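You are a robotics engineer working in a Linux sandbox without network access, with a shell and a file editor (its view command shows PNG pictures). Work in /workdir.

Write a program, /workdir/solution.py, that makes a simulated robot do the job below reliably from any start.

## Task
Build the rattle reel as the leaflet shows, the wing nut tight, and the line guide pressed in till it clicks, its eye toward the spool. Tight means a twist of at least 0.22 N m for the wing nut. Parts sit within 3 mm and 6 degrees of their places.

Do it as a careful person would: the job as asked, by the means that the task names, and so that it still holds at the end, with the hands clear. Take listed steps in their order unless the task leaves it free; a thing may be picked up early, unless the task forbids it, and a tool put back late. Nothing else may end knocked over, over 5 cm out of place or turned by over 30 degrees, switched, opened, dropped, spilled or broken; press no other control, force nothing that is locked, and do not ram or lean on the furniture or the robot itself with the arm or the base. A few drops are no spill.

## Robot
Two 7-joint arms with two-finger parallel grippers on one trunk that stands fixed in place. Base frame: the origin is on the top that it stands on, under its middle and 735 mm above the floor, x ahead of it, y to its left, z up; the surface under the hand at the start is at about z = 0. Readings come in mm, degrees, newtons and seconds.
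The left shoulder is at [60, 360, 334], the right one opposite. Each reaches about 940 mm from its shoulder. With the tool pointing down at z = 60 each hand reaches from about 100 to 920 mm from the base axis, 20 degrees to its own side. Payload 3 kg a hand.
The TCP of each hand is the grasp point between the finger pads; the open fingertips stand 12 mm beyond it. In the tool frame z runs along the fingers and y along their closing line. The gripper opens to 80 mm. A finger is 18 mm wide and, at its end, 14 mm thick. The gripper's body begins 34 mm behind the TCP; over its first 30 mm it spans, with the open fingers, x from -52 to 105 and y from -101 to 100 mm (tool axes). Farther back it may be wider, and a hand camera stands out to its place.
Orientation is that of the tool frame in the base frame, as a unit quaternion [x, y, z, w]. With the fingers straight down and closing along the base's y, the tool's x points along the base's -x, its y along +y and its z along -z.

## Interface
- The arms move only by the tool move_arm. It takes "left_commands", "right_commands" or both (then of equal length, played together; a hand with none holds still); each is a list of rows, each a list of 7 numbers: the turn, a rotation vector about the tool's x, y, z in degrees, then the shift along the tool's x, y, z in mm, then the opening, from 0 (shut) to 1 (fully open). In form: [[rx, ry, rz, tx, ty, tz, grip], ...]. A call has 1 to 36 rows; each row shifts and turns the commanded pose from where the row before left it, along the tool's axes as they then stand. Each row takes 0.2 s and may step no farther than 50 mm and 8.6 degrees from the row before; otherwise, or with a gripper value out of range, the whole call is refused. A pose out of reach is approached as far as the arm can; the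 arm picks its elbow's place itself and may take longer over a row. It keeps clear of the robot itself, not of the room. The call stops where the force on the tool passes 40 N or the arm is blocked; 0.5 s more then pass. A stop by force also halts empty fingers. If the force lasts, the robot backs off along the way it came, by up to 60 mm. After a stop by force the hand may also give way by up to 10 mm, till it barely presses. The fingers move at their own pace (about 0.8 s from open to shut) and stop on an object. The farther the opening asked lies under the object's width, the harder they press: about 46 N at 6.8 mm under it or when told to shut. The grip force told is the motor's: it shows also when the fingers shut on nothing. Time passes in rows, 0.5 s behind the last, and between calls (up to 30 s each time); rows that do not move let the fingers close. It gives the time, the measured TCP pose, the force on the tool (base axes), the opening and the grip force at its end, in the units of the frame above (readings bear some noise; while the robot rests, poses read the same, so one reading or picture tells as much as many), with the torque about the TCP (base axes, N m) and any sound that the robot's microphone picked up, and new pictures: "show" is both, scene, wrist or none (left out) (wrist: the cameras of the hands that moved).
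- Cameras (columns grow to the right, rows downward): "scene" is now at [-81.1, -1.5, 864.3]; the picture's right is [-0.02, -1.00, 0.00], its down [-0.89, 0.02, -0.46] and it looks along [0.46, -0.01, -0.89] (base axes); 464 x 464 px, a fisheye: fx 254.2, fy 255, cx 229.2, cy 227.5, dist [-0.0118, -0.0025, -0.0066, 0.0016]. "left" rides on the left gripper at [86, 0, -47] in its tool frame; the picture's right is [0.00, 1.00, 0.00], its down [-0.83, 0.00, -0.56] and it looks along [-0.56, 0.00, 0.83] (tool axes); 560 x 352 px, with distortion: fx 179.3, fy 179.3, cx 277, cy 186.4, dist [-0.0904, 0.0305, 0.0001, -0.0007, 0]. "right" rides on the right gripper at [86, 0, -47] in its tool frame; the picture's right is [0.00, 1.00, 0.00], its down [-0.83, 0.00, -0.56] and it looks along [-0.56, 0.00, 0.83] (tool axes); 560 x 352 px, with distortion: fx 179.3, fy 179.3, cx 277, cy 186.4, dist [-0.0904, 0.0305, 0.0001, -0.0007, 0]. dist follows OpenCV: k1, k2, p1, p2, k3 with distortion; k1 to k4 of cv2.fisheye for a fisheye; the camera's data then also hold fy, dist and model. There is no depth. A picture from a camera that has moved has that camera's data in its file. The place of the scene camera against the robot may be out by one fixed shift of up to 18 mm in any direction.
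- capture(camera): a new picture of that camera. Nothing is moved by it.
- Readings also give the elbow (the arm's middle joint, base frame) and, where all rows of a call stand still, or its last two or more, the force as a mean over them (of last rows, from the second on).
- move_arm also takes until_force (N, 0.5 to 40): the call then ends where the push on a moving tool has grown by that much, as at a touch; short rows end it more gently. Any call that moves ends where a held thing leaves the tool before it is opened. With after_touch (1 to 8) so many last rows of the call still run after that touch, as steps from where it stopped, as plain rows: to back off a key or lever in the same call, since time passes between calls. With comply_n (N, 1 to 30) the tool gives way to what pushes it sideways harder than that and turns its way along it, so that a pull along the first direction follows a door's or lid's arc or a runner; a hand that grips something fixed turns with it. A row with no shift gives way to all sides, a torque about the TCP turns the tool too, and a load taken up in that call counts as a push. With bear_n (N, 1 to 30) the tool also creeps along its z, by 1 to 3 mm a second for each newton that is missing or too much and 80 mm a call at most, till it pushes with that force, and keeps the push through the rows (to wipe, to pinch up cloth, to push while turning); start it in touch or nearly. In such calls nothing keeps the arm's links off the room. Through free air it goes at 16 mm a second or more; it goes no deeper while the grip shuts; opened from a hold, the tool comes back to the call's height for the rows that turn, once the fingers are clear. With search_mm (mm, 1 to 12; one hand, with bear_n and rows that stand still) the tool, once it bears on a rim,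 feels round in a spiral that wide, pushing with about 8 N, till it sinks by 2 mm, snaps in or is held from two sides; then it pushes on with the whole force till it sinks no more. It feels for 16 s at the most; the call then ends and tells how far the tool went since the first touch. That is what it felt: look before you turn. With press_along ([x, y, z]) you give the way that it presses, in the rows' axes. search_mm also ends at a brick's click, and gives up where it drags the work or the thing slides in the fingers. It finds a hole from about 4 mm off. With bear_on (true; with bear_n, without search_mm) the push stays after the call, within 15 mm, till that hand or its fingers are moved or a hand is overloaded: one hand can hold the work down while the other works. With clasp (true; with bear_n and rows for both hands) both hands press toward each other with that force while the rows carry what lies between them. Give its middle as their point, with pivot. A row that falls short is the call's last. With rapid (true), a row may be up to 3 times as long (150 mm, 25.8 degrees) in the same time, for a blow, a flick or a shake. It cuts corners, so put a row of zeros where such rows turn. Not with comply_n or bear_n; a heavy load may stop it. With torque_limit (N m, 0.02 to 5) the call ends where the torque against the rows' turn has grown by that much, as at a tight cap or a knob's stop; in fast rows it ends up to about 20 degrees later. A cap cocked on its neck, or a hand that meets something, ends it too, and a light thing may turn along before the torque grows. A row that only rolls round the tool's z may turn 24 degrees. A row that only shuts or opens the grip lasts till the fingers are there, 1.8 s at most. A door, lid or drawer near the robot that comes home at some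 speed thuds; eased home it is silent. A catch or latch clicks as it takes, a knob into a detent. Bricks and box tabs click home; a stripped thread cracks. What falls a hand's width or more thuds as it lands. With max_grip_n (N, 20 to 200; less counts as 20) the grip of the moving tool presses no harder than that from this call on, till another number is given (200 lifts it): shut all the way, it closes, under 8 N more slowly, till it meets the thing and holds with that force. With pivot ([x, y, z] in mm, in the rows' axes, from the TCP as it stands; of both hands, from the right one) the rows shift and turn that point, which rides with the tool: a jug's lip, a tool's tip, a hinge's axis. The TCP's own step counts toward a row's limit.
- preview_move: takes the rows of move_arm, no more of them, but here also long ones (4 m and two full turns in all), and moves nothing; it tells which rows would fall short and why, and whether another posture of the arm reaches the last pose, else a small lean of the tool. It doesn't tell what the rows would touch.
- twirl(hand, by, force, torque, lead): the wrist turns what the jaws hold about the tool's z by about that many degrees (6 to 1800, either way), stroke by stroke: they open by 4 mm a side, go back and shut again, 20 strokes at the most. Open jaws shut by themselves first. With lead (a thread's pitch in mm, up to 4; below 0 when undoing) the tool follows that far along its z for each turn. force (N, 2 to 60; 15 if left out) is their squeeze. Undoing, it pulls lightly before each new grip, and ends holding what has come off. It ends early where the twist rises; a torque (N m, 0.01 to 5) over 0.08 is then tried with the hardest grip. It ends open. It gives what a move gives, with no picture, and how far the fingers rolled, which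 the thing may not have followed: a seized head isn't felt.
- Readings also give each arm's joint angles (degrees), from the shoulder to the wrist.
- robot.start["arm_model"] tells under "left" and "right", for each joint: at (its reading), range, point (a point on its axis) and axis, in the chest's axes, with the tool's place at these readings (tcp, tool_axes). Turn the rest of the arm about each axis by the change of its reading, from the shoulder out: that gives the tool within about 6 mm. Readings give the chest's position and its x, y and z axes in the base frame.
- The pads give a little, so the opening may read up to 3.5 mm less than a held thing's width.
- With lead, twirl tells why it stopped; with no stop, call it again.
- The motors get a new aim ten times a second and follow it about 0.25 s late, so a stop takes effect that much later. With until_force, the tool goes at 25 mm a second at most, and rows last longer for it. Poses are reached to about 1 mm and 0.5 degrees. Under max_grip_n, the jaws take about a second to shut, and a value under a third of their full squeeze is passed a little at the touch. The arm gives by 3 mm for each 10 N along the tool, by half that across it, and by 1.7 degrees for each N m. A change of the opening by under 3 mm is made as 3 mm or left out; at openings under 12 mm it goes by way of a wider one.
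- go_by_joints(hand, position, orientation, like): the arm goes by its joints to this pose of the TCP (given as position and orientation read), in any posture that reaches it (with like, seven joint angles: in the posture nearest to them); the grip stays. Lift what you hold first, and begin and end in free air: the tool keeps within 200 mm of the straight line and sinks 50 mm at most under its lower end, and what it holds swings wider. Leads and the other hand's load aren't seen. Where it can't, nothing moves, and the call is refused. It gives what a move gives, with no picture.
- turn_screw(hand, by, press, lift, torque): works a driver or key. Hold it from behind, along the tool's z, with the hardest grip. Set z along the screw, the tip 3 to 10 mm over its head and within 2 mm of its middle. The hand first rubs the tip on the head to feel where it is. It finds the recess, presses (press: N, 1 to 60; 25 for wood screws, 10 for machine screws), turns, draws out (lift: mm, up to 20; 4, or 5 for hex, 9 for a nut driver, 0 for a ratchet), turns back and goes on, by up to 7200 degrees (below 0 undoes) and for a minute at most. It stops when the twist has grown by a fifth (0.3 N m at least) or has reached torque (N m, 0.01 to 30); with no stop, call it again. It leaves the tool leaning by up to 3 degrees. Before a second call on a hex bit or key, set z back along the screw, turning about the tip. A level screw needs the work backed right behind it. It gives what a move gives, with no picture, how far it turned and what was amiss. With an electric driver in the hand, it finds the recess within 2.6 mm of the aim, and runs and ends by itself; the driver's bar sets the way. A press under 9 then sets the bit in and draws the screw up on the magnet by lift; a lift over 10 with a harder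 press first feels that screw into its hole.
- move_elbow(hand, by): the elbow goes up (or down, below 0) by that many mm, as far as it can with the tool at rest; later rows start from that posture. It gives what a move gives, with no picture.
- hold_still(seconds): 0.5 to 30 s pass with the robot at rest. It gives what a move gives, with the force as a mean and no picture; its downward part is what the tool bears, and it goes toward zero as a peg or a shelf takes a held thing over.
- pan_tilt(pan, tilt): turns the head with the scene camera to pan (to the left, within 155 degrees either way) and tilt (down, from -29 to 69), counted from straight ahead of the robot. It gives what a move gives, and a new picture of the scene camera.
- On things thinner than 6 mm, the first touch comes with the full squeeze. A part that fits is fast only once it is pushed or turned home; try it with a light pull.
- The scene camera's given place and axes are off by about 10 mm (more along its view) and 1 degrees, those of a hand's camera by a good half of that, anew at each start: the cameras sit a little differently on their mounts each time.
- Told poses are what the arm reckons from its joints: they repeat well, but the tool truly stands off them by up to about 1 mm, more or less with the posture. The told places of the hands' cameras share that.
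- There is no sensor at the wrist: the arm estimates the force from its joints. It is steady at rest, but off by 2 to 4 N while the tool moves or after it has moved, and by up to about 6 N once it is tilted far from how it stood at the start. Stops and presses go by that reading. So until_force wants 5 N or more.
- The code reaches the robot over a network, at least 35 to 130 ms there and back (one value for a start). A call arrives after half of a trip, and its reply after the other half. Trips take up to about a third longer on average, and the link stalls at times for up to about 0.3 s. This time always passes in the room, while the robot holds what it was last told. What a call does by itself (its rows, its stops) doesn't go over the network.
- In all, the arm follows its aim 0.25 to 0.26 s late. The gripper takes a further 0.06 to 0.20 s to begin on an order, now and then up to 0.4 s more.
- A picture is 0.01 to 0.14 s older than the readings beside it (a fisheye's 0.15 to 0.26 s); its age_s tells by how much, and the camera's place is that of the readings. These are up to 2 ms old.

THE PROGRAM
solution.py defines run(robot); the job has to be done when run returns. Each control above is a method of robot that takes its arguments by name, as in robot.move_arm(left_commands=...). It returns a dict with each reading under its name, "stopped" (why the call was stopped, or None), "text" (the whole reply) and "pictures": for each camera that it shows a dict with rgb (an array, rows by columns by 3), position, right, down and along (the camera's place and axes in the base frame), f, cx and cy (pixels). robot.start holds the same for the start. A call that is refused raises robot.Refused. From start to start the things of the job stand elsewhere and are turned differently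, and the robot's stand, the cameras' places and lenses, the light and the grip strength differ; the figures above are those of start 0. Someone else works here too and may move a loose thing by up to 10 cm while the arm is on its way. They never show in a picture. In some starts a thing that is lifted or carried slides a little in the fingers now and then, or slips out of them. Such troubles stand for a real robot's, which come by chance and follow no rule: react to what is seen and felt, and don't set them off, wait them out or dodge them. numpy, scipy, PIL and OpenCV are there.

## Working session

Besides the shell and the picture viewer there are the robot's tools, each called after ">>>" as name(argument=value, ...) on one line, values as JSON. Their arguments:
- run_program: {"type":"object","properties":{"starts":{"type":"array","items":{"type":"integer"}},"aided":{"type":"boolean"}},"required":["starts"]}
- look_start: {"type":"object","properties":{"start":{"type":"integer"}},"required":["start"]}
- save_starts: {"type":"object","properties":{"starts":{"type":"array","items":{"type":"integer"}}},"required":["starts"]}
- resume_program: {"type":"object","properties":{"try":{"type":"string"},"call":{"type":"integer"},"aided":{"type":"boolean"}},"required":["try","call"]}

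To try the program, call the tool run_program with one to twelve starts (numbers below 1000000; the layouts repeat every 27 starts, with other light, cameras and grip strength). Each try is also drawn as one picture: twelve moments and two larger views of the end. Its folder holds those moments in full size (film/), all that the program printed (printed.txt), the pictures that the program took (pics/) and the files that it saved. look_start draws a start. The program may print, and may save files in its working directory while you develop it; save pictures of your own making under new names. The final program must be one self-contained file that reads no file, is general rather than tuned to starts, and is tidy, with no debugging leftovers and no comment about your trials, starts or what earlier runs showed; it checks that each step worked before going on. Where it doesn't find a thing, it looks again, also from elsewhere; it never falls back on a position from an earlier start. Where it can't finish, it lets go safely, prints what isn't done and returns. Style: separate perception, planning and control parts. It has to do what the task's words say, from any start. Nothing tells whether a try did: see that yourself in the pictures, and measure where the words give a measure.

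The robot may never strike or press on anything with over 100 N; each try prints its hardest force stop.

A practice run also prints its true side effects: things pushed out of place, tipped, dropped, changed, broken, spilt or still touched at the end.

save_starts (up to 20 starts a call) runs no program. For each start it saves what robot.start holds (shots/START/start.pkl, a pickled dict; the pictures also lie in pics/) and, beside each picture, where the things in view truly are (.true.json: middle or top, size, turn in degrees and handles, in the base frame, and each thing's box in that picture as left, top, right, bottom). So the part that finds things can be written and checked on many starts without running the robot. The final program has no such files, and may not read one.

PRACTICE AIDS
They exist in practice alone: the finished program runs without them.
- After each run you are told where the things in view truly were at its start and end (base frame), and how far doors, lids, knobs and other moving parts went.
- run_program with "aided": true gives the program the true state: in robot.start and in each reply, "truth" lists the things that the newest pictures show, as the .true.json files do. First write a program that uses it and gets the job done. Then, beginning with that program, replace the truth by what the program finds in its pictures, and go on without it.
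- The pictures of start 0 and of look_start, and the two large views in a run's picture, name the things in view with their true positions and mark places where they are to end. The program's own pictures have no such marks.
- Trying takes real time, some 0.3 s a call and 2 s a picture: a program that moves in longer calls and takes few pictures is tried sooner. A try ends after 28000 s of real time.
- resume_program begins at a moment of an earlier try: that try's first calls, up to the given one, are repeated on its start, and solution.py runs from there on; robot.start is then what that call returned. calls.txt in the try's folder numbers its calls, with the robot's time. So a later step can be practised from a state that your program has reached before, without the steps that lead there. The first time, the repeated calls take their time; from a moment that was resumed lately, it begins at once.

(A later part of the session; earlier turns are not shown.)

>>> run_program(starts=[361,365,367,347,349,362,359,346,350,358,345,364], aided=true)

```text
start 361: the program ran to its end; ended at 2127 s after 1676 calls; force stops 0; side effects: none; picture: runs/069_start361/film.png
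truly, at the start (base frame, mm): spool spacer middle [629.0, -215.0, 6.0], turned -51.0 degrees; spool bushing middle [377.0, -111.0, 47.0], turned -45.0 degrees; red spool half middle [76.0, -115.0, 34.0], turned -158.0 degrees; cream spool half middle [194.0, 84.0, 24.0], turned 134.0 degrees; reel bell middle [332.0, -368.0, 21.0], turned -73.0 degrees; reel bell middle [438.0, -464.0, 9.0], turned 98.0 degrees; reel bell middle [504.0, -428.0, 9.0], turned 10.0 degrees; spool rung middle [451.0, -249.0, 42.0], turned -45.0 degrees; spool rung middle [487.0, -284.0, 42.0], turned -45.0 degrees; spool rung middle [522.0, -320.0, 42.0], turned -45.0 degrees; spool rung middle [490.0, -210.0, 42.0], turned -45.0 degrees; spool rung middle [525.0, -245.0, 42.0], turned -45.0 degrees; spool rung middle [561.0, -281.0, 42.0], turned -45.0 degrees; drag washer middle [419.0, -153.0, 22.0], turned -45.0 degrees; wing nut middle [137.0, -202.0, 10.0], turned -28.0 degrees; line guide middle [430.0, -411.0, 49.0], turned -45.0 degrees
truly, at the end (base frame, mm): red spool half middle [304.0, -216.0, 65.0], turned 75.0 degrees; cream spool half middle [303.0, -217.0, 99.0], turned 135.0 degrees; reel bell middle [288.0, -232.0, 64.0], turned 27.0 degrees; reel bell middle [324.0, -222.0, 64.0], turned 129.0 degrees; spool rung middle [331.0, -243.0, 73.0], turned -45.0 degrees; spool rung middle [341.0, -207.0, 73.0], turned -31.0 degrees; spool rung middle [294.0, -253.0, 73.0], turned -136.0 degrees; wing nut middle [175.0, -250.0, 9.0], turned 158.0 degrees; line guide middle [430.0, -411.0, 49.0], turned -45.0 degrees; orange cloth middle [659.0, -479.0, 22.0], its own corners [[566.0, -492.0, 13.0], [646.0, -501.0, 1.0], [671.0, -584.0, 20.0], [679.0, -371.0, 1.0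]], 25% lying open; reel parts board middle [320.0, -168.0, 18.0], turned -45.0 degrees; reel leaflet middle [500.0, 13.0, 133.0], turned -45.0 degrees; reel bracket middle [288.0, -200.0, 70.0], turned -45.0 degrees
  STOP 382 [ 145.8 -173.7  102.5] stopped in row 4 (left hand): the held thing left the tool; the commanded pose is now the 
Trying again: the wing nut slipped out of the fingers.
Trying again: no wing nut lies where a hand can take it.
Trying again: no wing nut lies where a hand can take it.
FAIL at 14 call 1676 2200, in find     raise Stuck(f"the {name} is nowhere to be seen") <run_path>.Stuck: the wing nut is nowhere to be seen

start 365: the program ran to its end; ended at 2047 s after 1737 calls; force stops 0; side effects: none; picture: runs/069_start365/film.png
truly, at the start (base frame, mm): spool spacer middle [245.0, -275.0, 18.0], turned -43.0 degrees; spool bushing middle [377.0, -111.0, 47.0], turned -45.0 degrees; red spool half middle [139.0, -115.0, 34.0], turned -131.0 degrees; cream spool half middle [183.0, 16.0, 24.0], turned 139.0 degrees; reel bell middle [295.0, -118.0, 21.0], turned -152.0 degrees; reel bell middle [249.0, -331.0, 9.0], turned -163.0 degrees; spool rung middle [451.0, -249.0, 42.0], turned -45.0 degrees; spool rung middle [487.0, -284.0, 42.0], turned -45.0 degrees; spool rung middle [522.0, -320.0, 42.0], turned -45.0 degrees; spool rung middle [490.0, -210.0, 42.0], turned -45.0 degrees; spool rung middle [525.0, -245.0, 42.0], turned -45.0 degrees; spool rung middle [561.0, -281.0, 42.0], turned -45.0 degrees; drag washer middle [419.0, -153.0, 22.0], turned -45.0 degrees; wing nut middle [414.0, -311.0, 22.0], turned -150.0 degrees; line guide middle [430.0, -411.0, 49.0], turned -45.0 degrees; reel leaflet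 middle [516.0, 6.0, 133.0], turned -46.0 degrees
truly, at the end (base frame, mm): spool bushing middle [304.0, -215.0, 78.0], turned -61.0 degrees; red spool half middle [304.0, -214.0, 65.0], turned -164.0 degrees; cream spool half middle [183.0, 16.0, 24.0], turned 139.0 degrees; reel bell middle [298.0, -193.0, 64.0], turned -82.0 degrees; reel bell middle [288.0, -231.0, 64.0], turned -95.0 degrees; reel bell middle [172.0, -367.0, 9.0], turned -169.0 degrees; spool rung middle [451.0, -249.0, 42.0], turned -45.0 degrees; spool rung middle [487.0, -284.0, 42.0], turned -45.0 degrees; spool rung middle [522.0, -320.0, 42.0], turned -45.0 degrees; spool rung middle [490.0, -210.0, 42.0], turned -45.0 degrees; spool rung middle [525.0, -245.0, 42.0], turned -45.0 degrees; spool rung middle [561.0, -281.0, 42.0], turned -45.0 degrees; drag washer middle [419.0, -153.0, 22.0], turned -45.0 degrees; wing nut middle [284.0, -33.0, 22.0], turned -90.0 degrees; line guide middle [430.0, -411.0, 49.0], turned -45.0 degrees; reel leaflet middle [516.0, 6.0, 133.0], turned -46.0 degrees
Trying again: the fingers missed the bell.
  SHOVE right [ 206.9 -340.2   18.9] [ 206.9 -390.2   18.9] [-0.6 -0.3 -0.7]
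Trying again: no bell lies where a hand can take it.
  UNWIND right True
Trying again: no bell lies where a hand can take it.
FAIL at 5 call 1737 le     raise Stuck(f"the work doesn't get on to the {step.name}") <run_path>.Stuck: the work doesn't get on to the bell

start 367: the program ran to its end; ended at 949 s after 581 calls; force stops 0; side effects: none; picture: runs/069_start367/film.png
truly, at the start (base frame, mm): spool bushing middle [377.0, -111.0, 47.0], turned -45.0 degrees; red spool half middle [91.0, -160.0, 31.0], turned -41.0 degrees; cream spool half middle [238.0, 26.0, 24.0], turned -45.0 degrees; reel bell middle [501.0, -354.0, 21.0], turned 54.0 degrees; reel bell middle [388.0, -406.0, 21.0], turned -81.0 degrees; spool rung middle [451.0, -249.0, 42.0], turned -45.0 degrees; spool rung middle [487.0, -284.0, 42.0], turned -45.0 degrees; spool rung middle [522.0, -320.0, 42.0], turned -45.0 degrees; spool rung middle [490.0, -210.0, 42.0], turned -45.0 degrees; spool rung middle [525.0, -245.0, 42.0], turned -45.0 degrees; spool rung middle [561.0, -281.0, 42.0], turned -45.0 degrees; drag washer middle [419.0, -153.0, 22.0], turned -45.0 degrees; wing nut middle [335.0, -419.0, 10.0], turned -29.0 degrees; line guide middle [430.0, -411.0, 49.0], turned -45.0 degrees; reel leaflet middle [517.0, 11.0, 133.0], turned -43.0 degrees; orange cloth middle [659.0, -479.0, 22.0], its own corners [[566.0, -492.0, 13.0], [646.0, -501.0, 1.0], [671.0, -584.0, 20.0], [679.0, -371.0, 1.0]], 25% lying open
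truly, at the end (base frame, mm): red spool half middle [303.0, -215.0, 65.0], turned -45.0 degrees; cream spool half middle [302.0, -215.0, 99.0], turned -46.0 degrees; spool rung middle [276.0, -188.0, 73.0], turned -60.0 degrees; spool rung middle [339.0, -205.0, 73.0], turned -134.0 degrees; spool rung middle [312.0, -179.0, 73.0], turned -58.0 degrees; spool rung middle [293.0, -251.0, 73.0], turned -112.0 degrees; spool rung middle [329.0, -242.0, 73.0], turned -59.0 degrees; drag washer middle [303.0, -215.0, 113.0], turned -32.0 degrees; wing nut middle [303.0, -215.0, 125.0], turned 37.0 degrees; line guide middle [247.0, -157.0, 52.0], turned -44.0 degrees; reel leaflet middle [517.0, 11.0, 133.0], turned -43.0 degrees
  screwed True 2249 -0.09
END call 581 t 949 short 6 0

start 347: the program ran to its end; ended at 1439 s after 820 calls; force stops 0; side effects: none; picture: runs/069_start347/film.png
truly, at the start (base frame, mm): spool spacer middle [386.0, -335.0, 18.0], turned 121.0 degrees; spool bushing middle [377.0, -111.0, 47.0], turned -45.0 degrees; red spool half middle [222.0, -291.0, 31.0], turned -129.0 degrees; cream spool half middle [238.0, 26.0, 24.0], turned -45.0 degrees; reel bell middle [454.0, -187.0, 21.0], turned -29.0 degrees; reel bell middle [373.0, -178.0, 21.0], turned 53.0 degrees; reel bell middle [494.0, -334.0, 21.0], turned 146.0 degrees; spool rung middle [451.0, -249.0, 42.0], turned -45.0 degrees; spool rung middle [487.0, -284.0, 42.0], turned -45.0 degrees; spool rung middle [522.0, -320.0, 42.0], turned -45.0 degrees; spool rung middle [490.0, -210.0, 42.0], turned -45.0 degrees; spool rung middle [525.0, -245.0, 42.0], turned -45.0 degrees; spool rung middle [561.0, -281.0, 42.0], turned -45.0 degrees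; drag washer middle [419.0, -153.0, 22.0], turned -45.0 degrees; wing nut middle [577.0, -328.0, 13.0], turned 108.0 degrees; line guide middle [430.0, -411.0, 49.0], turned -45.0 degrees
truly, at the end (base frame, mm): spool bushing middle [304.0, -215.0, 78.0], turned -44.0 degrees; red spool half middle [304.0, -216.0, 65.0], turned -43.0 degrees; cream spool half middle [303.0, -216.0, 99.0], turned -103.0 degrees; spool rung middle [268.0, -227.0, 73.0], turned -10.0 degrees; spool rung middle [340.0, -205.0, 73.0], turned -45.0 degrees; spool rung middle [276.0, -190.0, 73.0], turned -58.0 degrees; spool rung middle [332.0, -242.0, 73.0], turned -83.0 degrees; spool rung middle [296.0, -253.0, 73.0], turned -105.0 degrees; drag washer middle [379.0, -275.0, 14.0], turned -142.0 degrees; line guide middle [430.0, -411.0, 49.0], turned -45.0 degrees; reel bracket middle [287.0, -199.0, 70.0], turned -45.0 degrees; reel parts board middle [320.0, -168.0, 18.0], turned -45.0 degrees; orange cloth middle [659.0, -479.0, 22.0], its own corners [[566.0, -492.0, 13.0], [646.0, -501.0, 1.0], [671.0, -584.0, 20.0], [679.0, -371.0, 1.0]], 25% lying open; reel leaflet middle [498.0, 27.0, 133.0], turned -43.0 degrees
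  STOP 429 [ 329.7 -202.7  150.1] stopped in row 9 (left hand): the held thing left the tool; the commanded pose is now the 
Trying again: the washer slipped out of the fingers.
Trying again: the fingers missed the washer.
  SHOVE left [ 365.4 -142.2   27.6] [ 400.8 -177.6   27.6] [-0.2 -0.2 -0.9]
Trying again: no washer lies where a hand can take it.
  SHOVE left [ 369.5 -146.3   27.5] [ 404.9 -181.6   27.5] [-0.2 -0.2 -0.9]
Trying again: no washer lies where a hand can take it.
  SHOVE left [ 387.9 -143.9   27.6] [ 424.1 -279.1   27.6] [-0.3 -0.1 -0.9]
  SHOVE right [ 395.7 -216.3   28.5] [ 359.4 -351.5   28.5] [-0.5  0.1 -0.9]
  SHOVE right [ 400.8 -247.3   27.5] [ 330.8 -368.6   27.5] [-0.3  0.2 -0.9]
  SHOVE right [ 400.6 -248.    27.5] [ 330.6 -369.2   27.5] [-0.3  0.2 -0.9]
  SHOVE right [ 400.4 -247.9   27.5] [ 330.4 -369.1   27.5] [-0.3  0.2 -0.9]
  SHOVE right [ 400.5 -247.8   27.5] [ 330.5 -369.    27.5] [-0.3  0.2 -0.9]
  SHOVE right [ 400.6 -247.7   27.5] [ 330.6 -369.    27.5] [-0.3  0.2 -0.9]
  SHOVE right [ 400.5 -247.9   27.5] [ 330.5 -369.1   27.5] [-0.3  0.2 -0.9]
  SHOVE right [ 400.6 -247.7   27.5] [ 330.6 -369.    27.5] [-0.3  0.2 -0.9]
  SHOVE right [ 400.5 -247.8   27.5] [ 330.5 -369.1   27.5] [-0.3  0.2 -0.9]
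  SHOVE right [ 400.5 -247.8   27.5] [ 330.5 -369.1   27.5] [-0.3  0.2 -0.9]
  SHOVE right [ 400.1 -248.6   27.5] [ 330.1 -369.8   27.5] [-0.3  0.2 -0.9]
FAIL at 13 call 820      raise Stuck(f"the work doesn't get on to the {step.name}") <run_path>.Stuck: the work doesn't get on to the washer

start 349: the program ran to its end; ended at 1061 s after 616 calls; force stops 0; side effects: none; picture: runs/069_start349/film.png
truly, at the start (base frame, mm): spool bushing middle [377.0, -111.0, 47.0], turned -45.0 degrees; red spool half middle [137.0, -237.0, 29.0], turned -34.0 degrees; cream spool half middle [238.0, 26.0, 24.0], turned -45.0 degrees; reel bell middle [351.0, -327.0, 21.0], turned 96.0 degrees; reel bell middle [421.0, -261.0, 21.0], turned 124.0 degrees; reel bell middle [386.0, -58.0, 21.0], turned 22.0 degrees; spool rung middle [451.0, -249.0, 42.0], turned -45.0 degrees; spool rung middle [487.0, -284.0, 42.0], turned -45.0 degrees; spool rung middle [522.0, -320.0, 42.0], turned -45.0 degrees; spool rung middle [490.0, -210.0, 42.0], turned -45.0 degrees; spool rung middle [525.0, -245.0, 42.0], turned -45.0 degrees; spool rung middle [561.0, -281.0, 42.0], turned -45.0 degrees; drag washer middle [419.0, -153.0, 22.0], turned -45.0 degrees; wing nut middle [607.0, -260.0, 22.0], turned 175.0 degrees; line guide middle [430.0, -411.0, 49.0], turned -45.0 degrees; reel leaflet middle [508.0, 14.0, 133.0], turned -43.0 degrees
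truly, at the end (base frame, mm): red spool half middle [303.0, -215.0, 65.0], turned -47.0 degrees; cream spool half middle [303.0, -215.0, 99.0], turned -47.0 degrees; spool rung middle [277.0, -188.0, 73.0], turned -19.0 degrees; spool rung middle [314.0, -179.0, 73.0], turned -61.0 degrees; spool rung middle [340.0, -207.0, 73.0], turned -119.0 degrees; spool rung middle [266.0, -224.0, 73.0], turned -92.0 degrees; spool rung middle [292.0, -251.0, 73.0], turned -60.0 degrees; spool rung middle [329.0, -243.0, 73.0], turned 56.0 degrees; drag washer middle [303.0, -216.0, 113.0], turned 29.0 degrees; wing nut middle [304.0, -215.0, 125.0], turned 59.0 degrees; line guide middle [248.0, -158.0, 52.0], turned -44.0 degrees; reel leaflet middle [508.0, 14.0, 133.0], turned -43.0 degrees
  SHOVE right [ 577.1 -231.5   26. ] [ 640.8 -295.1   26. ] [ 0.  0. -1.]
Trying again: the red half has slid too far in the fingers.
The bell was felt to go in, but can't be seen there.
Trying again: the bell isn't where it was.
Trying again: the bell isn't where it was.
  screwed True 2241 -0.08
END call 616 t 1061 short 0 0

start 362: the program ran to its end; ended at 1598 s after 954 calls; force stops 1, the hardest at 40 N; side effects: none; picture: runs/069_start362/film.png
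truly, at the start (base frame, mm): spool spacer middle [192.0, -129.0, 18.0], turned -110.0 degrees; spool bushing middle [377.0, -111.0, 47.0], turned -45.0 degrees; red spool half middle [105.0, -176.0, 31.0], turned -142.0 degrees; cream spool half middle [173.0, 67.0, 24.0], turned 134.0 degrees; reel bell middle [560.0, -344.0, 9.0], turned 24.0 degrees; reel bell middle [296.0, -47.0, 21.0], turned -35.0 degrees; reel bell middle [308.0, -304.0, 21.0], turned -142.0 degrees; spool rung middle [451.0, -249.0, 42.0], turned -45.0 degrees; spool rung middle [487.0, -284.0, 42.0], turned -45.0 degrees; spool rung middle [522.0, -320.0, 42.0], turned -45.0 degrees; spool rung middle [490.0, -210.0, 42.0], turned -45.0 degrees; spool rung middle [525.0, -245.0, 42.0], turned -45.0 degrees; spool rung middle [561.0, -281.0, 42.0], turned -45.0 degrees; drag washer middle [419.0, -153.0, 22.0], turned -45.0 degrees; wing nut middle [470.0, -163.0, 22.0], turned -153.0 degrees; line guide middle [430.0, -411.0, 49.0], turned -45.0 degrees
truly, at the end (base frame, mm): red spool half middle [303.0, -215.0, 65.0], turned -45.0 degrees; cream spool half middle [303.0, -215.0, 99.0], turned 76.0 degrees; spool rung middle [331.0, -242.0, 73.0], turned -59.0 degrees; spool rung middle [267.0, -225.0, 73.0], turned 19.0 degrees; spool rung middle [276.0, -189.0, 73.0], turned -60.0 degrees; spool rung middle [340.0, -205.0, 73.0], turned -59.0 degrees; spool rung middle [294.0, -252.0, 73.0], turned -109.0 degrees; spool rung middle [312.0, -178.0, 73.0], turned -88.0 degrees; drag washer middle [303.0, -215.0, 113.0], turned 70.0 degrees; wing nut middle [304.0, -215.0, 125.0], turned 133.0 degrees; line guide middle [248.0, -157.0, 52.0], turned -43.0 degrees
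  SHOVE left [ 444.5 -173.9   25.2] [ 401.2 -148.9   25.2] [ 0.  0. -1.]
The bell was felt to go in, but can't be seen there.
  STOP 438 [ 388.3 -169.5  111.4] stopped in row 6 (left hand): the held thing left the tool; the commanded pose is now the 
Trying again: the washer slipped out of the fingers.
  SHOVE right [ 425.  -182.1   27.7] [326.  -83.1  27.7] [-0.2 -0.2 -0.9]
Trying again: no washer lies where a hand can take it.
Trying again: the fingers missed the washer.
  SHOVE right [ 449.8 -206.7   27.5] [ 350.8 -107.7   27.5] [-0.2 -0.2 -0.9]
Trying again: no washer lies where a hand can take it.
  SHOVE right [ 415.9 -173.2   27.7] [316.9 -74.2  27.7] [-0.2 -0.2 -0.9]
  SHOVE right [ 406.1 -163.2   27.8] [307.1 -64.2  27.8] [-0.2 -0.2 -0.9]
  SHOVE right [ 403.1 -160.4   27.7] [304.1 -61.4  27.7] [-0.2 -0.2 -0.9]
Trying again: the fingers missed the washer.
  STOP 626 [305.4 -58.6  30.8] stopped in row 2 (left hand): the held thing left the tool; the commanded pose is now the 
Trying again: the washer slipped out of the fingers.
  STOP 649 [305.3 -58.7  35. ] stopped in row 3 (left hand): the held thing left the tool; the commanded pose is now the 
 HARD 672 left [304.5 -59.3  27.5] [-0.4  1.   1.3] stopped in row 2 (left hand): the force on the tool passed its limit at 40 N (th
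  STOP 672 [304.5 -59.3  27.5] stopped in row 2 (left hand): the force on the tool passed its limit at 40 N (the readings
  STOP 695 [302.  -57.3  33.7] stopped in row 2 (left hand): the held thing left the tool; the commanded pose is now the 
  SHOVE left [325.3 -79.3  25.2] [226.3  19.7  25.2] [ 0.  0. -1.]
  SHOVE right [214.2  62.8  25.2] [190.9 -24.1  25.2] [ 0.  0. -1.]
  REACH 751 time: 1217.0 | left_position: [421.8, 262.6, 429.1] | left_orientation: [0.13, 0.992, -0.001, -0.009] | left_wrist_force: [-2.0, -0.1, 0.4] | left_wrist_torque: [-0.19, -0.27, -0.01] | left_width: 0.0 | left_gras
  ELBOW right [183.  -49.6 129.4] [ 10.5 -29.8  77.4 170.9 -23.9  15.4 -70.6] [ 11.  -28.2  75.2 170.5 -29.3  16.2 -66.8] True
  UNWIND right True
  STOP 769 [219.1 -90.2 113.5] stopped in row 4 (left hand): the held thing left the tool; the commanded pose is now the 
  screwed True 2228 0.08
The wing nut was felt to go in, but can't be seen there.
END call 954 t 1598 short 0 0

start 359: the program ran to its end; ended at 1394 s after 871 calls; force stops 0; side effects: none; picture: runs/069_start359/film.png
truly, at the start (base frame, mm): spool spacer middle [298.0, -104.0, 18.0], turned 158.0 degrees; spool bushing middle [377.0, -111.0, 47.0], turned -45.0 degrees; red spool half middle [84.0, -117.0, 34.0], turned -75.0 degrees; cream spool half middle [210.0, 36.0, 24.0], turned -173.0 degrees; reel bell middle [499.0, -160.0, 21.0], turned -64.0 degrees; reel bell middle [651.0, -296.0, 9.0], turned -45.0 degrees; reel bell middle [573.0, -366.0, 9.0], turned -25.0 degrees; spool rung middle [451.0, -249.0, 42.0], turned -45.0 degrees; spool rung middle [487.0, -284.0, 42.0], turned -45.0 degrees; spool rung middle [522.0, -320.0, 42.0], turned -45.0 degrees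; spool rung middle [490.0, -210.0, 42.0], turned -45.0 degrees; spool rung middle [525.0, -245.0, 42.0], turned -45.0 degrees; spool rung middle [561.0, -281.0, 42.0], turned -45.0 degrees; drag washer middle [419.0, -153.0, 22.0], turned -45.0 degrees; wing nut middle [215.0, -301.0, 7.0], turned 122.0 degrees; line guide middle [430.0, -411.0, 49.0], turned -45.0 degrees
truly, at the end (base frame, mm): red spool half middle [303.0, -215.0, 65.0], turned -45.0 degrees; cream spool half middle [303.0, -215.0, 99.0], turned -165.0 degrees; spool rung middle [313.0, -178.0, 73.0], turned -45.0 degrees; spool rung middle [267.0, -226.0, 73.0], turned -105.0 degrees; spool rung middle [340.0, -206.0, 73.0], turned -133.0 degrees; spool rung middle [294.0, -252.0, 73.0], turned -76.0 degrees; spool rung middle [276.0, -189.0, 73.0], turned -42.0 degrees; spool rung middle [330.0, -242.0, 73.0], turned -163.0 degrees; drag washer middle [303.0, -215.0, 113.0], turned 13.0 degrees; wing nut middle [303.0, -215.0, 125.0], turned 68.0 degrees; line guide middle [247.0, -158.0, 52.0], turned -44.0 degrees; reel leaflet middle [509.0, 19.0, 133.0], turned -42.0 degrees
Trying again: the bell isn't where it was.
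  ELBOW right [252.2 -34.7 104.8] [-19.7 -39.8  97.3 163.7 -40.1   5.3 -57.1] [-38.7  -9.9 109.  157.8 -83.1  31.7 -29.5] True
  screwed True 2233 -0.1
END call 871 t 1394 short 0 0

start 346: the program ran to its end; ended at 981 s after 562 calls; force stops 0; side effects: none; picture: runs/069_start346/film.png
truly, at the start (base frame, mm): spool spacer middle [334.0, -113.0, 18.0], turned -45.0 degrees; spool bushing middle [377.0, -111.0, 47.0], turned -45.0 degrees; red spool half middle [92.0, -133.0, 34.0], turned 10.0 degrees; cream spool half middle [242.0, -14.0, 24.0], turned 47.0 degrees; reel bell middle [499.0, -370.0, 21.0], turned -24.0 degrees; reel bell middle [576.0, -341.0, 9.0], turned -31.0 degrees; reel bell middle [408.0, -469.0, 9.0], turned 46.0 degrees; spool rung middle [451.0, -249.0, 42.0], turned -45.0 degrees; spool rung middle [487.0, -284.0, 42.0], turned -45.0 degrees; spool rung middle [522.0, -320.0, 42.0], turned -45.0 degrees; spool rung middle [490.0, -210.0, 42.0], turned -45.0 degrees; spool rung middle [525.0, -245.0, 42.0], turned -45.0 degrees; spool rung middle [561.0, -281.0, 42.0], turned -45.0 degrees; drag washer middle [419.0, -153.0, 22.0], turned -45.0 degrees; wing nut middle [234.0, -267.0, 22.0], turned -57.0 degrees; line guide middle [430.0, -411.0, 49.0], turned -45.0 degrees
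truly, at the end (base frame, mm): red spool half middle [303.0, -215.0, 65.0], turned 72.0 degrees; cream spool half middle [303.0, -215.0, 99.0], turned 71.0 degrees; spool rung middle [314.0, -179.0, 73.0], turned -47.0 degrees; spool rung middle [277.0, -187.0, 73.0], turned -63.0 degrees; spool rung middle [340.0, -208.0, 73.0], turned -120.0 degrees; spool rung middle [291.0, -251.0, 73.0], turned -110.0 degrees; spool rung middle [265.0, -223.0, 73.0], turned -49.0 degrees; spool rung middle [328.0, -243.0, 73.0], turned -64.0 degrees; drag washer middle [303.0, -215.0, 113.0], turned -33.0 degrees; wing nut middle [303.0, -215.0, 125.0], turned -120.0 degrees; line guide middle [247.0, -157.0, 52.0], turned -46.0 degrees; reel leaflet middle [521.0, 22.0, 133.0], turned -45.0 degrees
  screwed True 2224 0.12
END call 562 t 981 short 0 0

start 350: the program ran to its end; ended at 981 s after 566 calls; force stops 0; side effects: none; picture: runs/069_start350/film.png
truly, at the start (base frame, mm): spool bushing middle [377.0, -111.0, 47.0], turned -45.0 degrees; red spool half middle [79.0, -111.0, 34.0], turned -89.0 degrees; cream spool half middle [238.0, 26.0, 24.0], turned -45.0 degrees; reel bell middle [358.0, -314.0, 21.0], turned 22.0 degrees; reel bell middle [532.0, -424.0, 9.0], turned 63.0 degrees; reel bell middle [369.0, -451.0, 9.0], turned -103.0 degrees; spool rung middle [451.0, -249.0, 42.0], turned -45.0 degrees; spool rung middle [487.0, -284.0, 42.0], turned -45.0 degrees; spool rung middle [522.0, -320.0, 42.0], turned -45.0 degrees; spool rung middle [490.0, -210.0, 42.0], turned -45.0 degrees; spool rung middle [525.0, -245.0, 42.0], turned -45.0 degrees; spool rung middle [561.0, -281.0, 42.0], turned -45.0 degrees; drag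 washer middle [419.0, -153.0, 22.0], turned -45.0 degrees; wing nut middle [212.0, -307.0, 10.0], turned -170.0 degrees; line guide middle [430.0, -411.0, 49.0], turned -45.0 degrees; reel leaflet middle [512.0, 16.0, 133.0], turned -42.0 degrees
truly, at the end (base frame, mm): red spool half middle [304.0, -216.0, 65.0], turned -46.0 degrees; cream spool half middle [303.0, -215.0, 99.0], turned -47.0 degrees; spool rung middle [293.0, -252.0, 73.0], turned -93.0 degrees; spool rung middle [267.0, -225.0, 73.0], turned -33.0 degrees; spool rung middle [330.0, -243.0, 73.0], turned -46.0 degrees; spool rung middle [315.0, -180.0, 73.0], turned -60.0 degrees; spool rung middle [277.0, -188.0, 73.0], turned -62.0 degrees; spool rung middle [340.0, -207.0, 73.0], turned -150.0 degrees; drag washer middle [304.0, -215.0, 113.0], turned -32.0 degrees; wing nut middle [304.0, -215.0, 125.0], turned -124.0 degrees; line guide middle [248.0, -158.0, 52.0], turned -46.0 degrees; reel leaflet middle [512.0, 16.0, 133.0], turned -42.0 degrees
Trying again: the spacer lies a little off.
  screwed True 2231 0.09
END call 566 t 981 short 0 0

start 358: the program ran to its end; ended at 978 s after 557 calls; force stops 0; side effects: none; picture: runs/069_start358/film.png
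truly, at the start (base frame, mm): spool spacer middle [449.0, -107.0, 18.0], turned 44.0 degrees; spool bushing middle [377.0, -111.0, 47.0], turned -45.0 degrees; red spool half middle [224.0, -312.0, 30.0], turned -63.0 degrees; cream spool half middle [193.0, -2.0, 24.0], turned -71.0 degrees; reel bell middle [157.0, -233.0, 9.0], turned -77.0 degrees; reel bell middle [345.0, -448.0, 7.0], turned -78.0 degrees; reel bell middle [405.0, -243.0, 21.0], turned -53.0 degrees; spool rung middle [451.0, -249.0, 42.0], turned -45.0 degrees; spool rung middle [486.0, -284.0, 42.0], turned -45.0 degrees; spool rung middle [522.0, -320.0, 42.0], turned -45.0 degrees; spool rung middle [490.0, -210.0, 42.0], turned -45.0 degrees; spool rung middle [525.0, -245.0, 42.0], turned -45.0 degrees; spool rung middle [561.0, -281.0, 42.0], turned -45.0 degrees; drag washer middle [419.0, -153.0, 22.0], turned -45.0 degrees; wing nut middle [410.0, -304.0, 22.0], turned 91.0 degrees; line guide middle [430.0, -412.0, 49.0], turned -45.0 degrees
truly, at the end (base frame, mm): red spool half middle [303.0, -214.0, 65.0], turned -47.0 degrees; cream spool half middle [303.0, -214.0, 99.0], turned -167.0 degrees; spool rung middle [277.0, -186.0, 73.0], turned -92.0 degrees; spool rung middle [314.0, -178.0, 73.0], turned -30.0 degrees; spool rung middle [340.0, -206.0, 73.0], turned -168.0 degrees; spool rung middle [292.0, -251.0, 73.0], turned -63.0 degrees; spool rung middle [266.0, -223.0, 73.0], turned -63.0 degrees; drag washer middle [303.0, -214.0, 113.0], turned -66.0 degrees; wing nut middle [303.0, -215.0, 125.0], turned 155.0 degrees; line guide middle [247.0, -157.0, 52.0], turned -45.0 degrees; reel leaflet middle [500.0, 13.0, 133.0], turned -45.0 degrees
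  screwed True 2236 0.1
END call 557 t 978 short 3 0

start 345: the program ran to its end; ended at 650 s after 420 calls; force stops 0; side effects: none; picture: runs/069_start345/film.png
truly, at the start (base frame, mm): spool spacer middle [221.0, -260.0, 18.0], turned 43.0 degrees; spool bushing middle [377.0, -111.0, 47.0], turned -45.0 degrees; red spool half middle [144.0, -69.0, 34.0], turned -45.0 degrees; cream spool half middle [238.0, 26.0, 24.0], turned -45.0 degrees; reel bell middle [162.0, -261.0, 9.0], turned -127.0 degrees; reel bell middle [576.0, -249.0, 21.0], turned -111.0 degrees; reel bell middle [252.0, -356.0, 7.0], turned -64.0 degrees; spool rung middle [451.0, -249.0, 42.0], turned -45.0 degrees; spool rung middle [487.0, -284.0, 42.0], turned -45.0 degrees; spool rung middle [522.0, -320.0, 42.0], turned -45.0 degrees; spool rung middle [490.0, -210.0, 42.0], turned -45.0 degrees; spool rung middle [525.0, -245.0, 42.0], turned -45.0 degrees; spool rung middle [561.0, -281.0, 42.0], turned -45.0 degrees; drag washer middle [419.0, -153.0, 22.0], turned -45.0 degrees; wing nut middle [354.0, -303.0, 22.0], turned -50.0 degrees; line guide middle [430.0, -411.0, 49.0], turned -45.0 degrees
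truly, at the end (base frame, mm): red spool half middle [304.0, -215.0, 65.0], turned -40.0 degrees; cream spool half middle [304.0, -216.0, 105.0], turned -43.0 degrees; reel bell middle [326.0, -219.0, 64.0], turned -154.0 degrees; spool rung middle [308.0, -172.0, 72.0], turned -34.0 degrees; spool rung middle [340.0, -195.0, 72.0], turned -108.0 degrees; spool rung middle [333.0, -240.0, 73.0], turned -51.0 degrees; drag washer middle [419.0, -153.0, 22.0], turned -45.0 degrees; wing nut middle [285.0, -62.0, 22.0], turned -30.0 degrees; line guide middle [430.0, -411.0, 49.0], turned -45.0 degrees; reel bracket middle [289.0, -200.0, 70.0], turned -45.0 degrees; reel parts board middle [320.0, -168.0, 18.0], turned -45.0 degrees; reel leaflet middle [523.0, 13.0, 133.0], turned -43.0 degrees
FAIL at 12 call 420 down     raise Stuck("the cream half won't go onto the rungs") <run_path>.Stuck: the cream half won't go onto the rungs

start 364: the program ran to its end; ended at 1016 s after 591 calls; force stops 0; side effects: none; picture: runs/069_start364/film.png
truly, at the start (base frame, mm): spool spacer middle [374.0, -274.0, 18.0], turned -156.0 degrees; spool bushing middle [377.0, -111.0, 47.0], turned -45.0 degrees; red spool half middle [89.0, -147.0, 33.0], turned -134.0 degrees; cream spool half middle [262.0, -19.0, 24.0], turned -136.0 degrees; reel bell middle [361.0, -318.0, 21.0], turned 84.0 degrees; reel bell middle [606.0, -231.0, 9.0], turned 149.0 degrees; reel bell middle [207.0, -280.0, 7.0], turned 130.0 degrees; spool rung middle [451.0, -249.0, 42.0], turned -45.0 degrees; spool rung middle [487.0, -284.0, 42.0], turned -45.0 degrees; spool rung middle [522.0, -320.0, 42.0], turned -45.0 degrees; spool rung middle [490.0, -210.0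, 42.0], turned -45.0 degrees; spool rung middle [525.0, -245.0, 42.0], turned -45.0 degrees; spool rung middle [561.0, -281.0, 42.0], turned -45.0 degrees; drag washer middle [419.0, -153.0, 22.0], turned -45.0 degrees; wing nut middle [652.0, -253.0, 10.0], turned 75.0 degrees; line guide middle [430.0, -411.0, 49.0], turned -45.0 degrees
truly, at the end (base frame, mm): red spool half middle [304.0, -214.0, 65.0], turned -47.0 degrees; cream spool half middle [304.0, -214.0, 99.0], turned -167.0 degrees; spool rung middle [267.0, -222.0, 73.0], turned -18.0 degrees; spool rung middle [342.0, -206.0, 73.0], turned -47.0 degrees; spool rung middle [278.0, -186.0, 73.0], turned -62.0 degrees; spool rung middle [330.0, -242.0, 73.0], turned -61.0 degrees; spool rung middle [293.0, -250.0, 73.0], turned -110.0 degrees; spool rung middle [315.0, -178.0, 73.0], turned -108.0 degrees; drag washer middle [304.0, -214.0, 113.0], turned -61.0 degrees; wing nut middle [304.0, -214.0, 125.0], turned -48.0 degrees; reel leaflet middle [498.0, 16.0, 133.0], turned -44.0 degrees
  screwed True 2274 -0.27
END call 591 t 1016 short 4 0
```

```bash
cd /workdir; sed -n '/^5 place_part/,$p' runs/069_start345/log.txt | cut -c1-190 | head -90
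```

```text
5 place_part bell call 211 t 344 short 0
 search bell 1 []
 take r c3.2 lean -20 hd 56>0 fall 2 agr 0.32 moved [-0.4  0.2 -0. ] w 12.5/14
 held 0.55 end 3.0 d [ 0.  -0.2  0.3] [-0.1 -0.7 -0. ] off [-0.2  0.  -0.7] yaw 75.8
 seen True 0.54 n35 [-0.8  1.5 -0.3] true (array([-0.9,  0.8,  0.6]), -158.0, 0)
6 place_part rung call 236 t 381 short 0
 take l c0.6 lean 0 hd -60>-59 fall 0 agr 0.38 moved [ 0.  -0.1  0. ] w 8.5/10
 held 0.94 end 3.0 d [ 0.2  0.  -0.5] [-0.1  1.5 -0. ] off [ 0.7 -0.3 -1.5] yaw 75.7
 seen True 0.96 n96 [-0.1 -0.3  1.4] true (array([-0. , -0.7,  0.4]), -44.0, 0)
7 place_part rung call 260 t 424 short 0
 take l c0.0 lean 0 hd -45>-59 fall 0 agr 0.34 moved [ 0.  -0.1  0. ] w 8.8/10
 held 0.92 end 3.0 d [ 0.2  0.1 -0.2] [-0.2  0.9  0. ] off [ 0.7 -0.4 -1.6] yaw 74.9
 seen True 0.91 n96 [0.2 0.  1.1] true (array([ 0.8, -0.2,  0.4]), -60.0, 0)
8 place_part rung call 280 t 456 short 0
 take l c0.1 lean 0 hd -30>-30 fall 0 agr 0.39 moved [ 0.1 -0.   0. ] w 8.5/10
 held 0.88 end 3.0 d [ 0.1 -0.1 -0.7] [ 0.   0.7 -0. ] off [ 1.1 -0.1 -1.7] yaw 75.0
 seen True 0.78 n96 [0.1 0.1 0.8] true (array([ 0.2, -0. ,  0.2]), -45.0, 0)
9 place_part rung call 300 t 486 short 0
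 take l c0.1 lean 0 hd -0>-60 fall 0 agr 0.44 moved [ 0.1 -0.   0. ] w 8.8/10
 held 0.82 end 3.0 d [ 0.1 -0.2  0.2] [ 0.2  0.6 -0. ] off [ 0.7 -0.1 -1.7] yaw 75.3
 seen False 0.48 n96 [0.4 0.1 0.5] true (array([1.3, 0.9, 0.5]), -103.0, 0)
 seen True 0.80 n91 [0.4 0.1 0.9] true (array([1.4, 1. , 0.5]), -103.0, 0)
10 place_part rung call 324 t 524 short 0
 take l c0.7 lean 10 hd -30>-45 fall 0 agr 0.32 moved [ 0.  -0.1  0. ] w 8.5/10
 held 0.81 end 3.0 d [-0.1 -0.1 -0.8] [ 0.1  0.8 -0. ] off [ 0.8 -0.3 -1.3] yaw 77.0
  touch holding [-0.1 -0.2  5.7] F [-0.4  1.2 -1.3]
 seen False 0.93 n12 [ 0.1 -0.1  0.8] true (array([-0.3, -0.3,  0.4]), -59.0, 0)
 seen True 0.79 n76 [-0.  -0.4  0.9] true (array([-0.3, -0.3,  0.4]), -59.0, 0)
11 place_part rung call 353 t 564 short 0
 take l c0.7 lean 10 hd -45>-118 fall 0 agr 0.34 moved [ 0.1 -0.2  0. ] w 8.8/10
 held 0.84 end 3.0 d [-0.2  0.1 -1.3] [-0.1  2.7  0. ] off [ 0.1 -0.5 -1.9] yaw 76.3
 seen True 0.86 n96 [-0.1 -0.2  1.9] true (array([-1.1, -2.2,  0.4]), -119.0, 0)
12 place_part cream half call 373 t 589 short 0
  stance 0.87 5 2
  stance 0.91 0 2
  stance 0.84 0 2
  stance 0.92 0 2
  stance 0.93 0 2
  stance 0.92 0 2
 take l c0.0 lean 0 hd -143>-144 fall 0 agr 0.88 moved [ 1.1  0.4 -0. ] w 25.0/26
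 held 0.73 end 0.0 d [-0.2  0.  -0.4] [ 0.  -0.1  0. ] off [ 0.3 -0.1 -0.8] yaw 73.5
  touch holding [-0.6 -0.4 23.9] F [-0.3 -1.1  1. ]
  touch holding [-0.1 -0.6  7.2] F [-0.3 -1.3 -0.2]
  touch holding [-0.3 -0.1  7.7] F [-1.8 -1.9 -0.6]
FAIL at 12 call 420 down     raise Stuck("the cream half won't go onto the rungs") <run_path>.Stuck: the cream half won't go onto the rungs 
Traceback (most recent call last):
  File "solution.py", line 2709, in run
    MODEL = robot.start; B = Builder(robot, locate_board(robot)); B.build()
                                                                  ~~~~~~~^^
  File "solution.py", line 2528, in build
    self.assemble()
    ~~~~~~~~~~~~~^^
  File "solution.py", line 2542, in assemble
    self.attempt(self.place_part, step)
    ~~~~~~~~~~~~^^^^^^^^^^^^^^^^^^^^^^^
  File "solution.py", line 2627, in g
    r = f(self, *a, **k)
  File "solution.py", line 2505, in attempt
    action(*arguments)
    ~~~~~~^^^^^^^^^^^^
  File "solution.py", line 2457, in place_part
    self.fit_part(self.rig.arms[transfer.hand], step, transfer)
    ~~~~~~~~~~~~~^^^^^^^^^^^^^^^^^^^^^^^^^^^^^^^^^^^^^^^^^^^^^^
  File "solution.py", line 2438, in fit_part
    self.bring_in(arm, step, seat)
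    ~~~~~~~~~~~~~^^^^^^^^^^^^^^^^^
  File "solution.py", line 2431, in bring_in
    self.work_down(arm, step, carrier.pose @ seat)
    ~~~~~~~~~~~~~~^^^^^^^^^^^^^^^^^^^^^^^^^^^^^^^^
  File "solution.py", line 2413, in work_down
    raise Stuck("the cream half won't go onto the rungs")
<run_path>.Stuck: the cream half won't go onto the rungs

time: 649.9
left_position: [310.0, -213.3, 131.6]
left_orientation: [0.976, 0.184, -0.109, 0.04]
left_wrist_force: [-0.6, -0.9, -0.5]
left_mean force: [-0.65, -0.78, -0.56]
left_wrist_torque: [0.19, -0.13, -0.11]
left_width: 32.8
left_grasp_force: 0.1
left_joint angles: [18.5, 40.6, 48.6, 110.7, -24.0, 42.4, -81.2]
left_elbow: [275.0, 223.2, 538.0]
right_position: [24.0, -924.5, 315.0]
right_orientation: [0.632, 0.761, 0.092, -0.115]
right_wrist_force: [0.9, -1.4, -1.9]
right_mean force: [0.91, 
```

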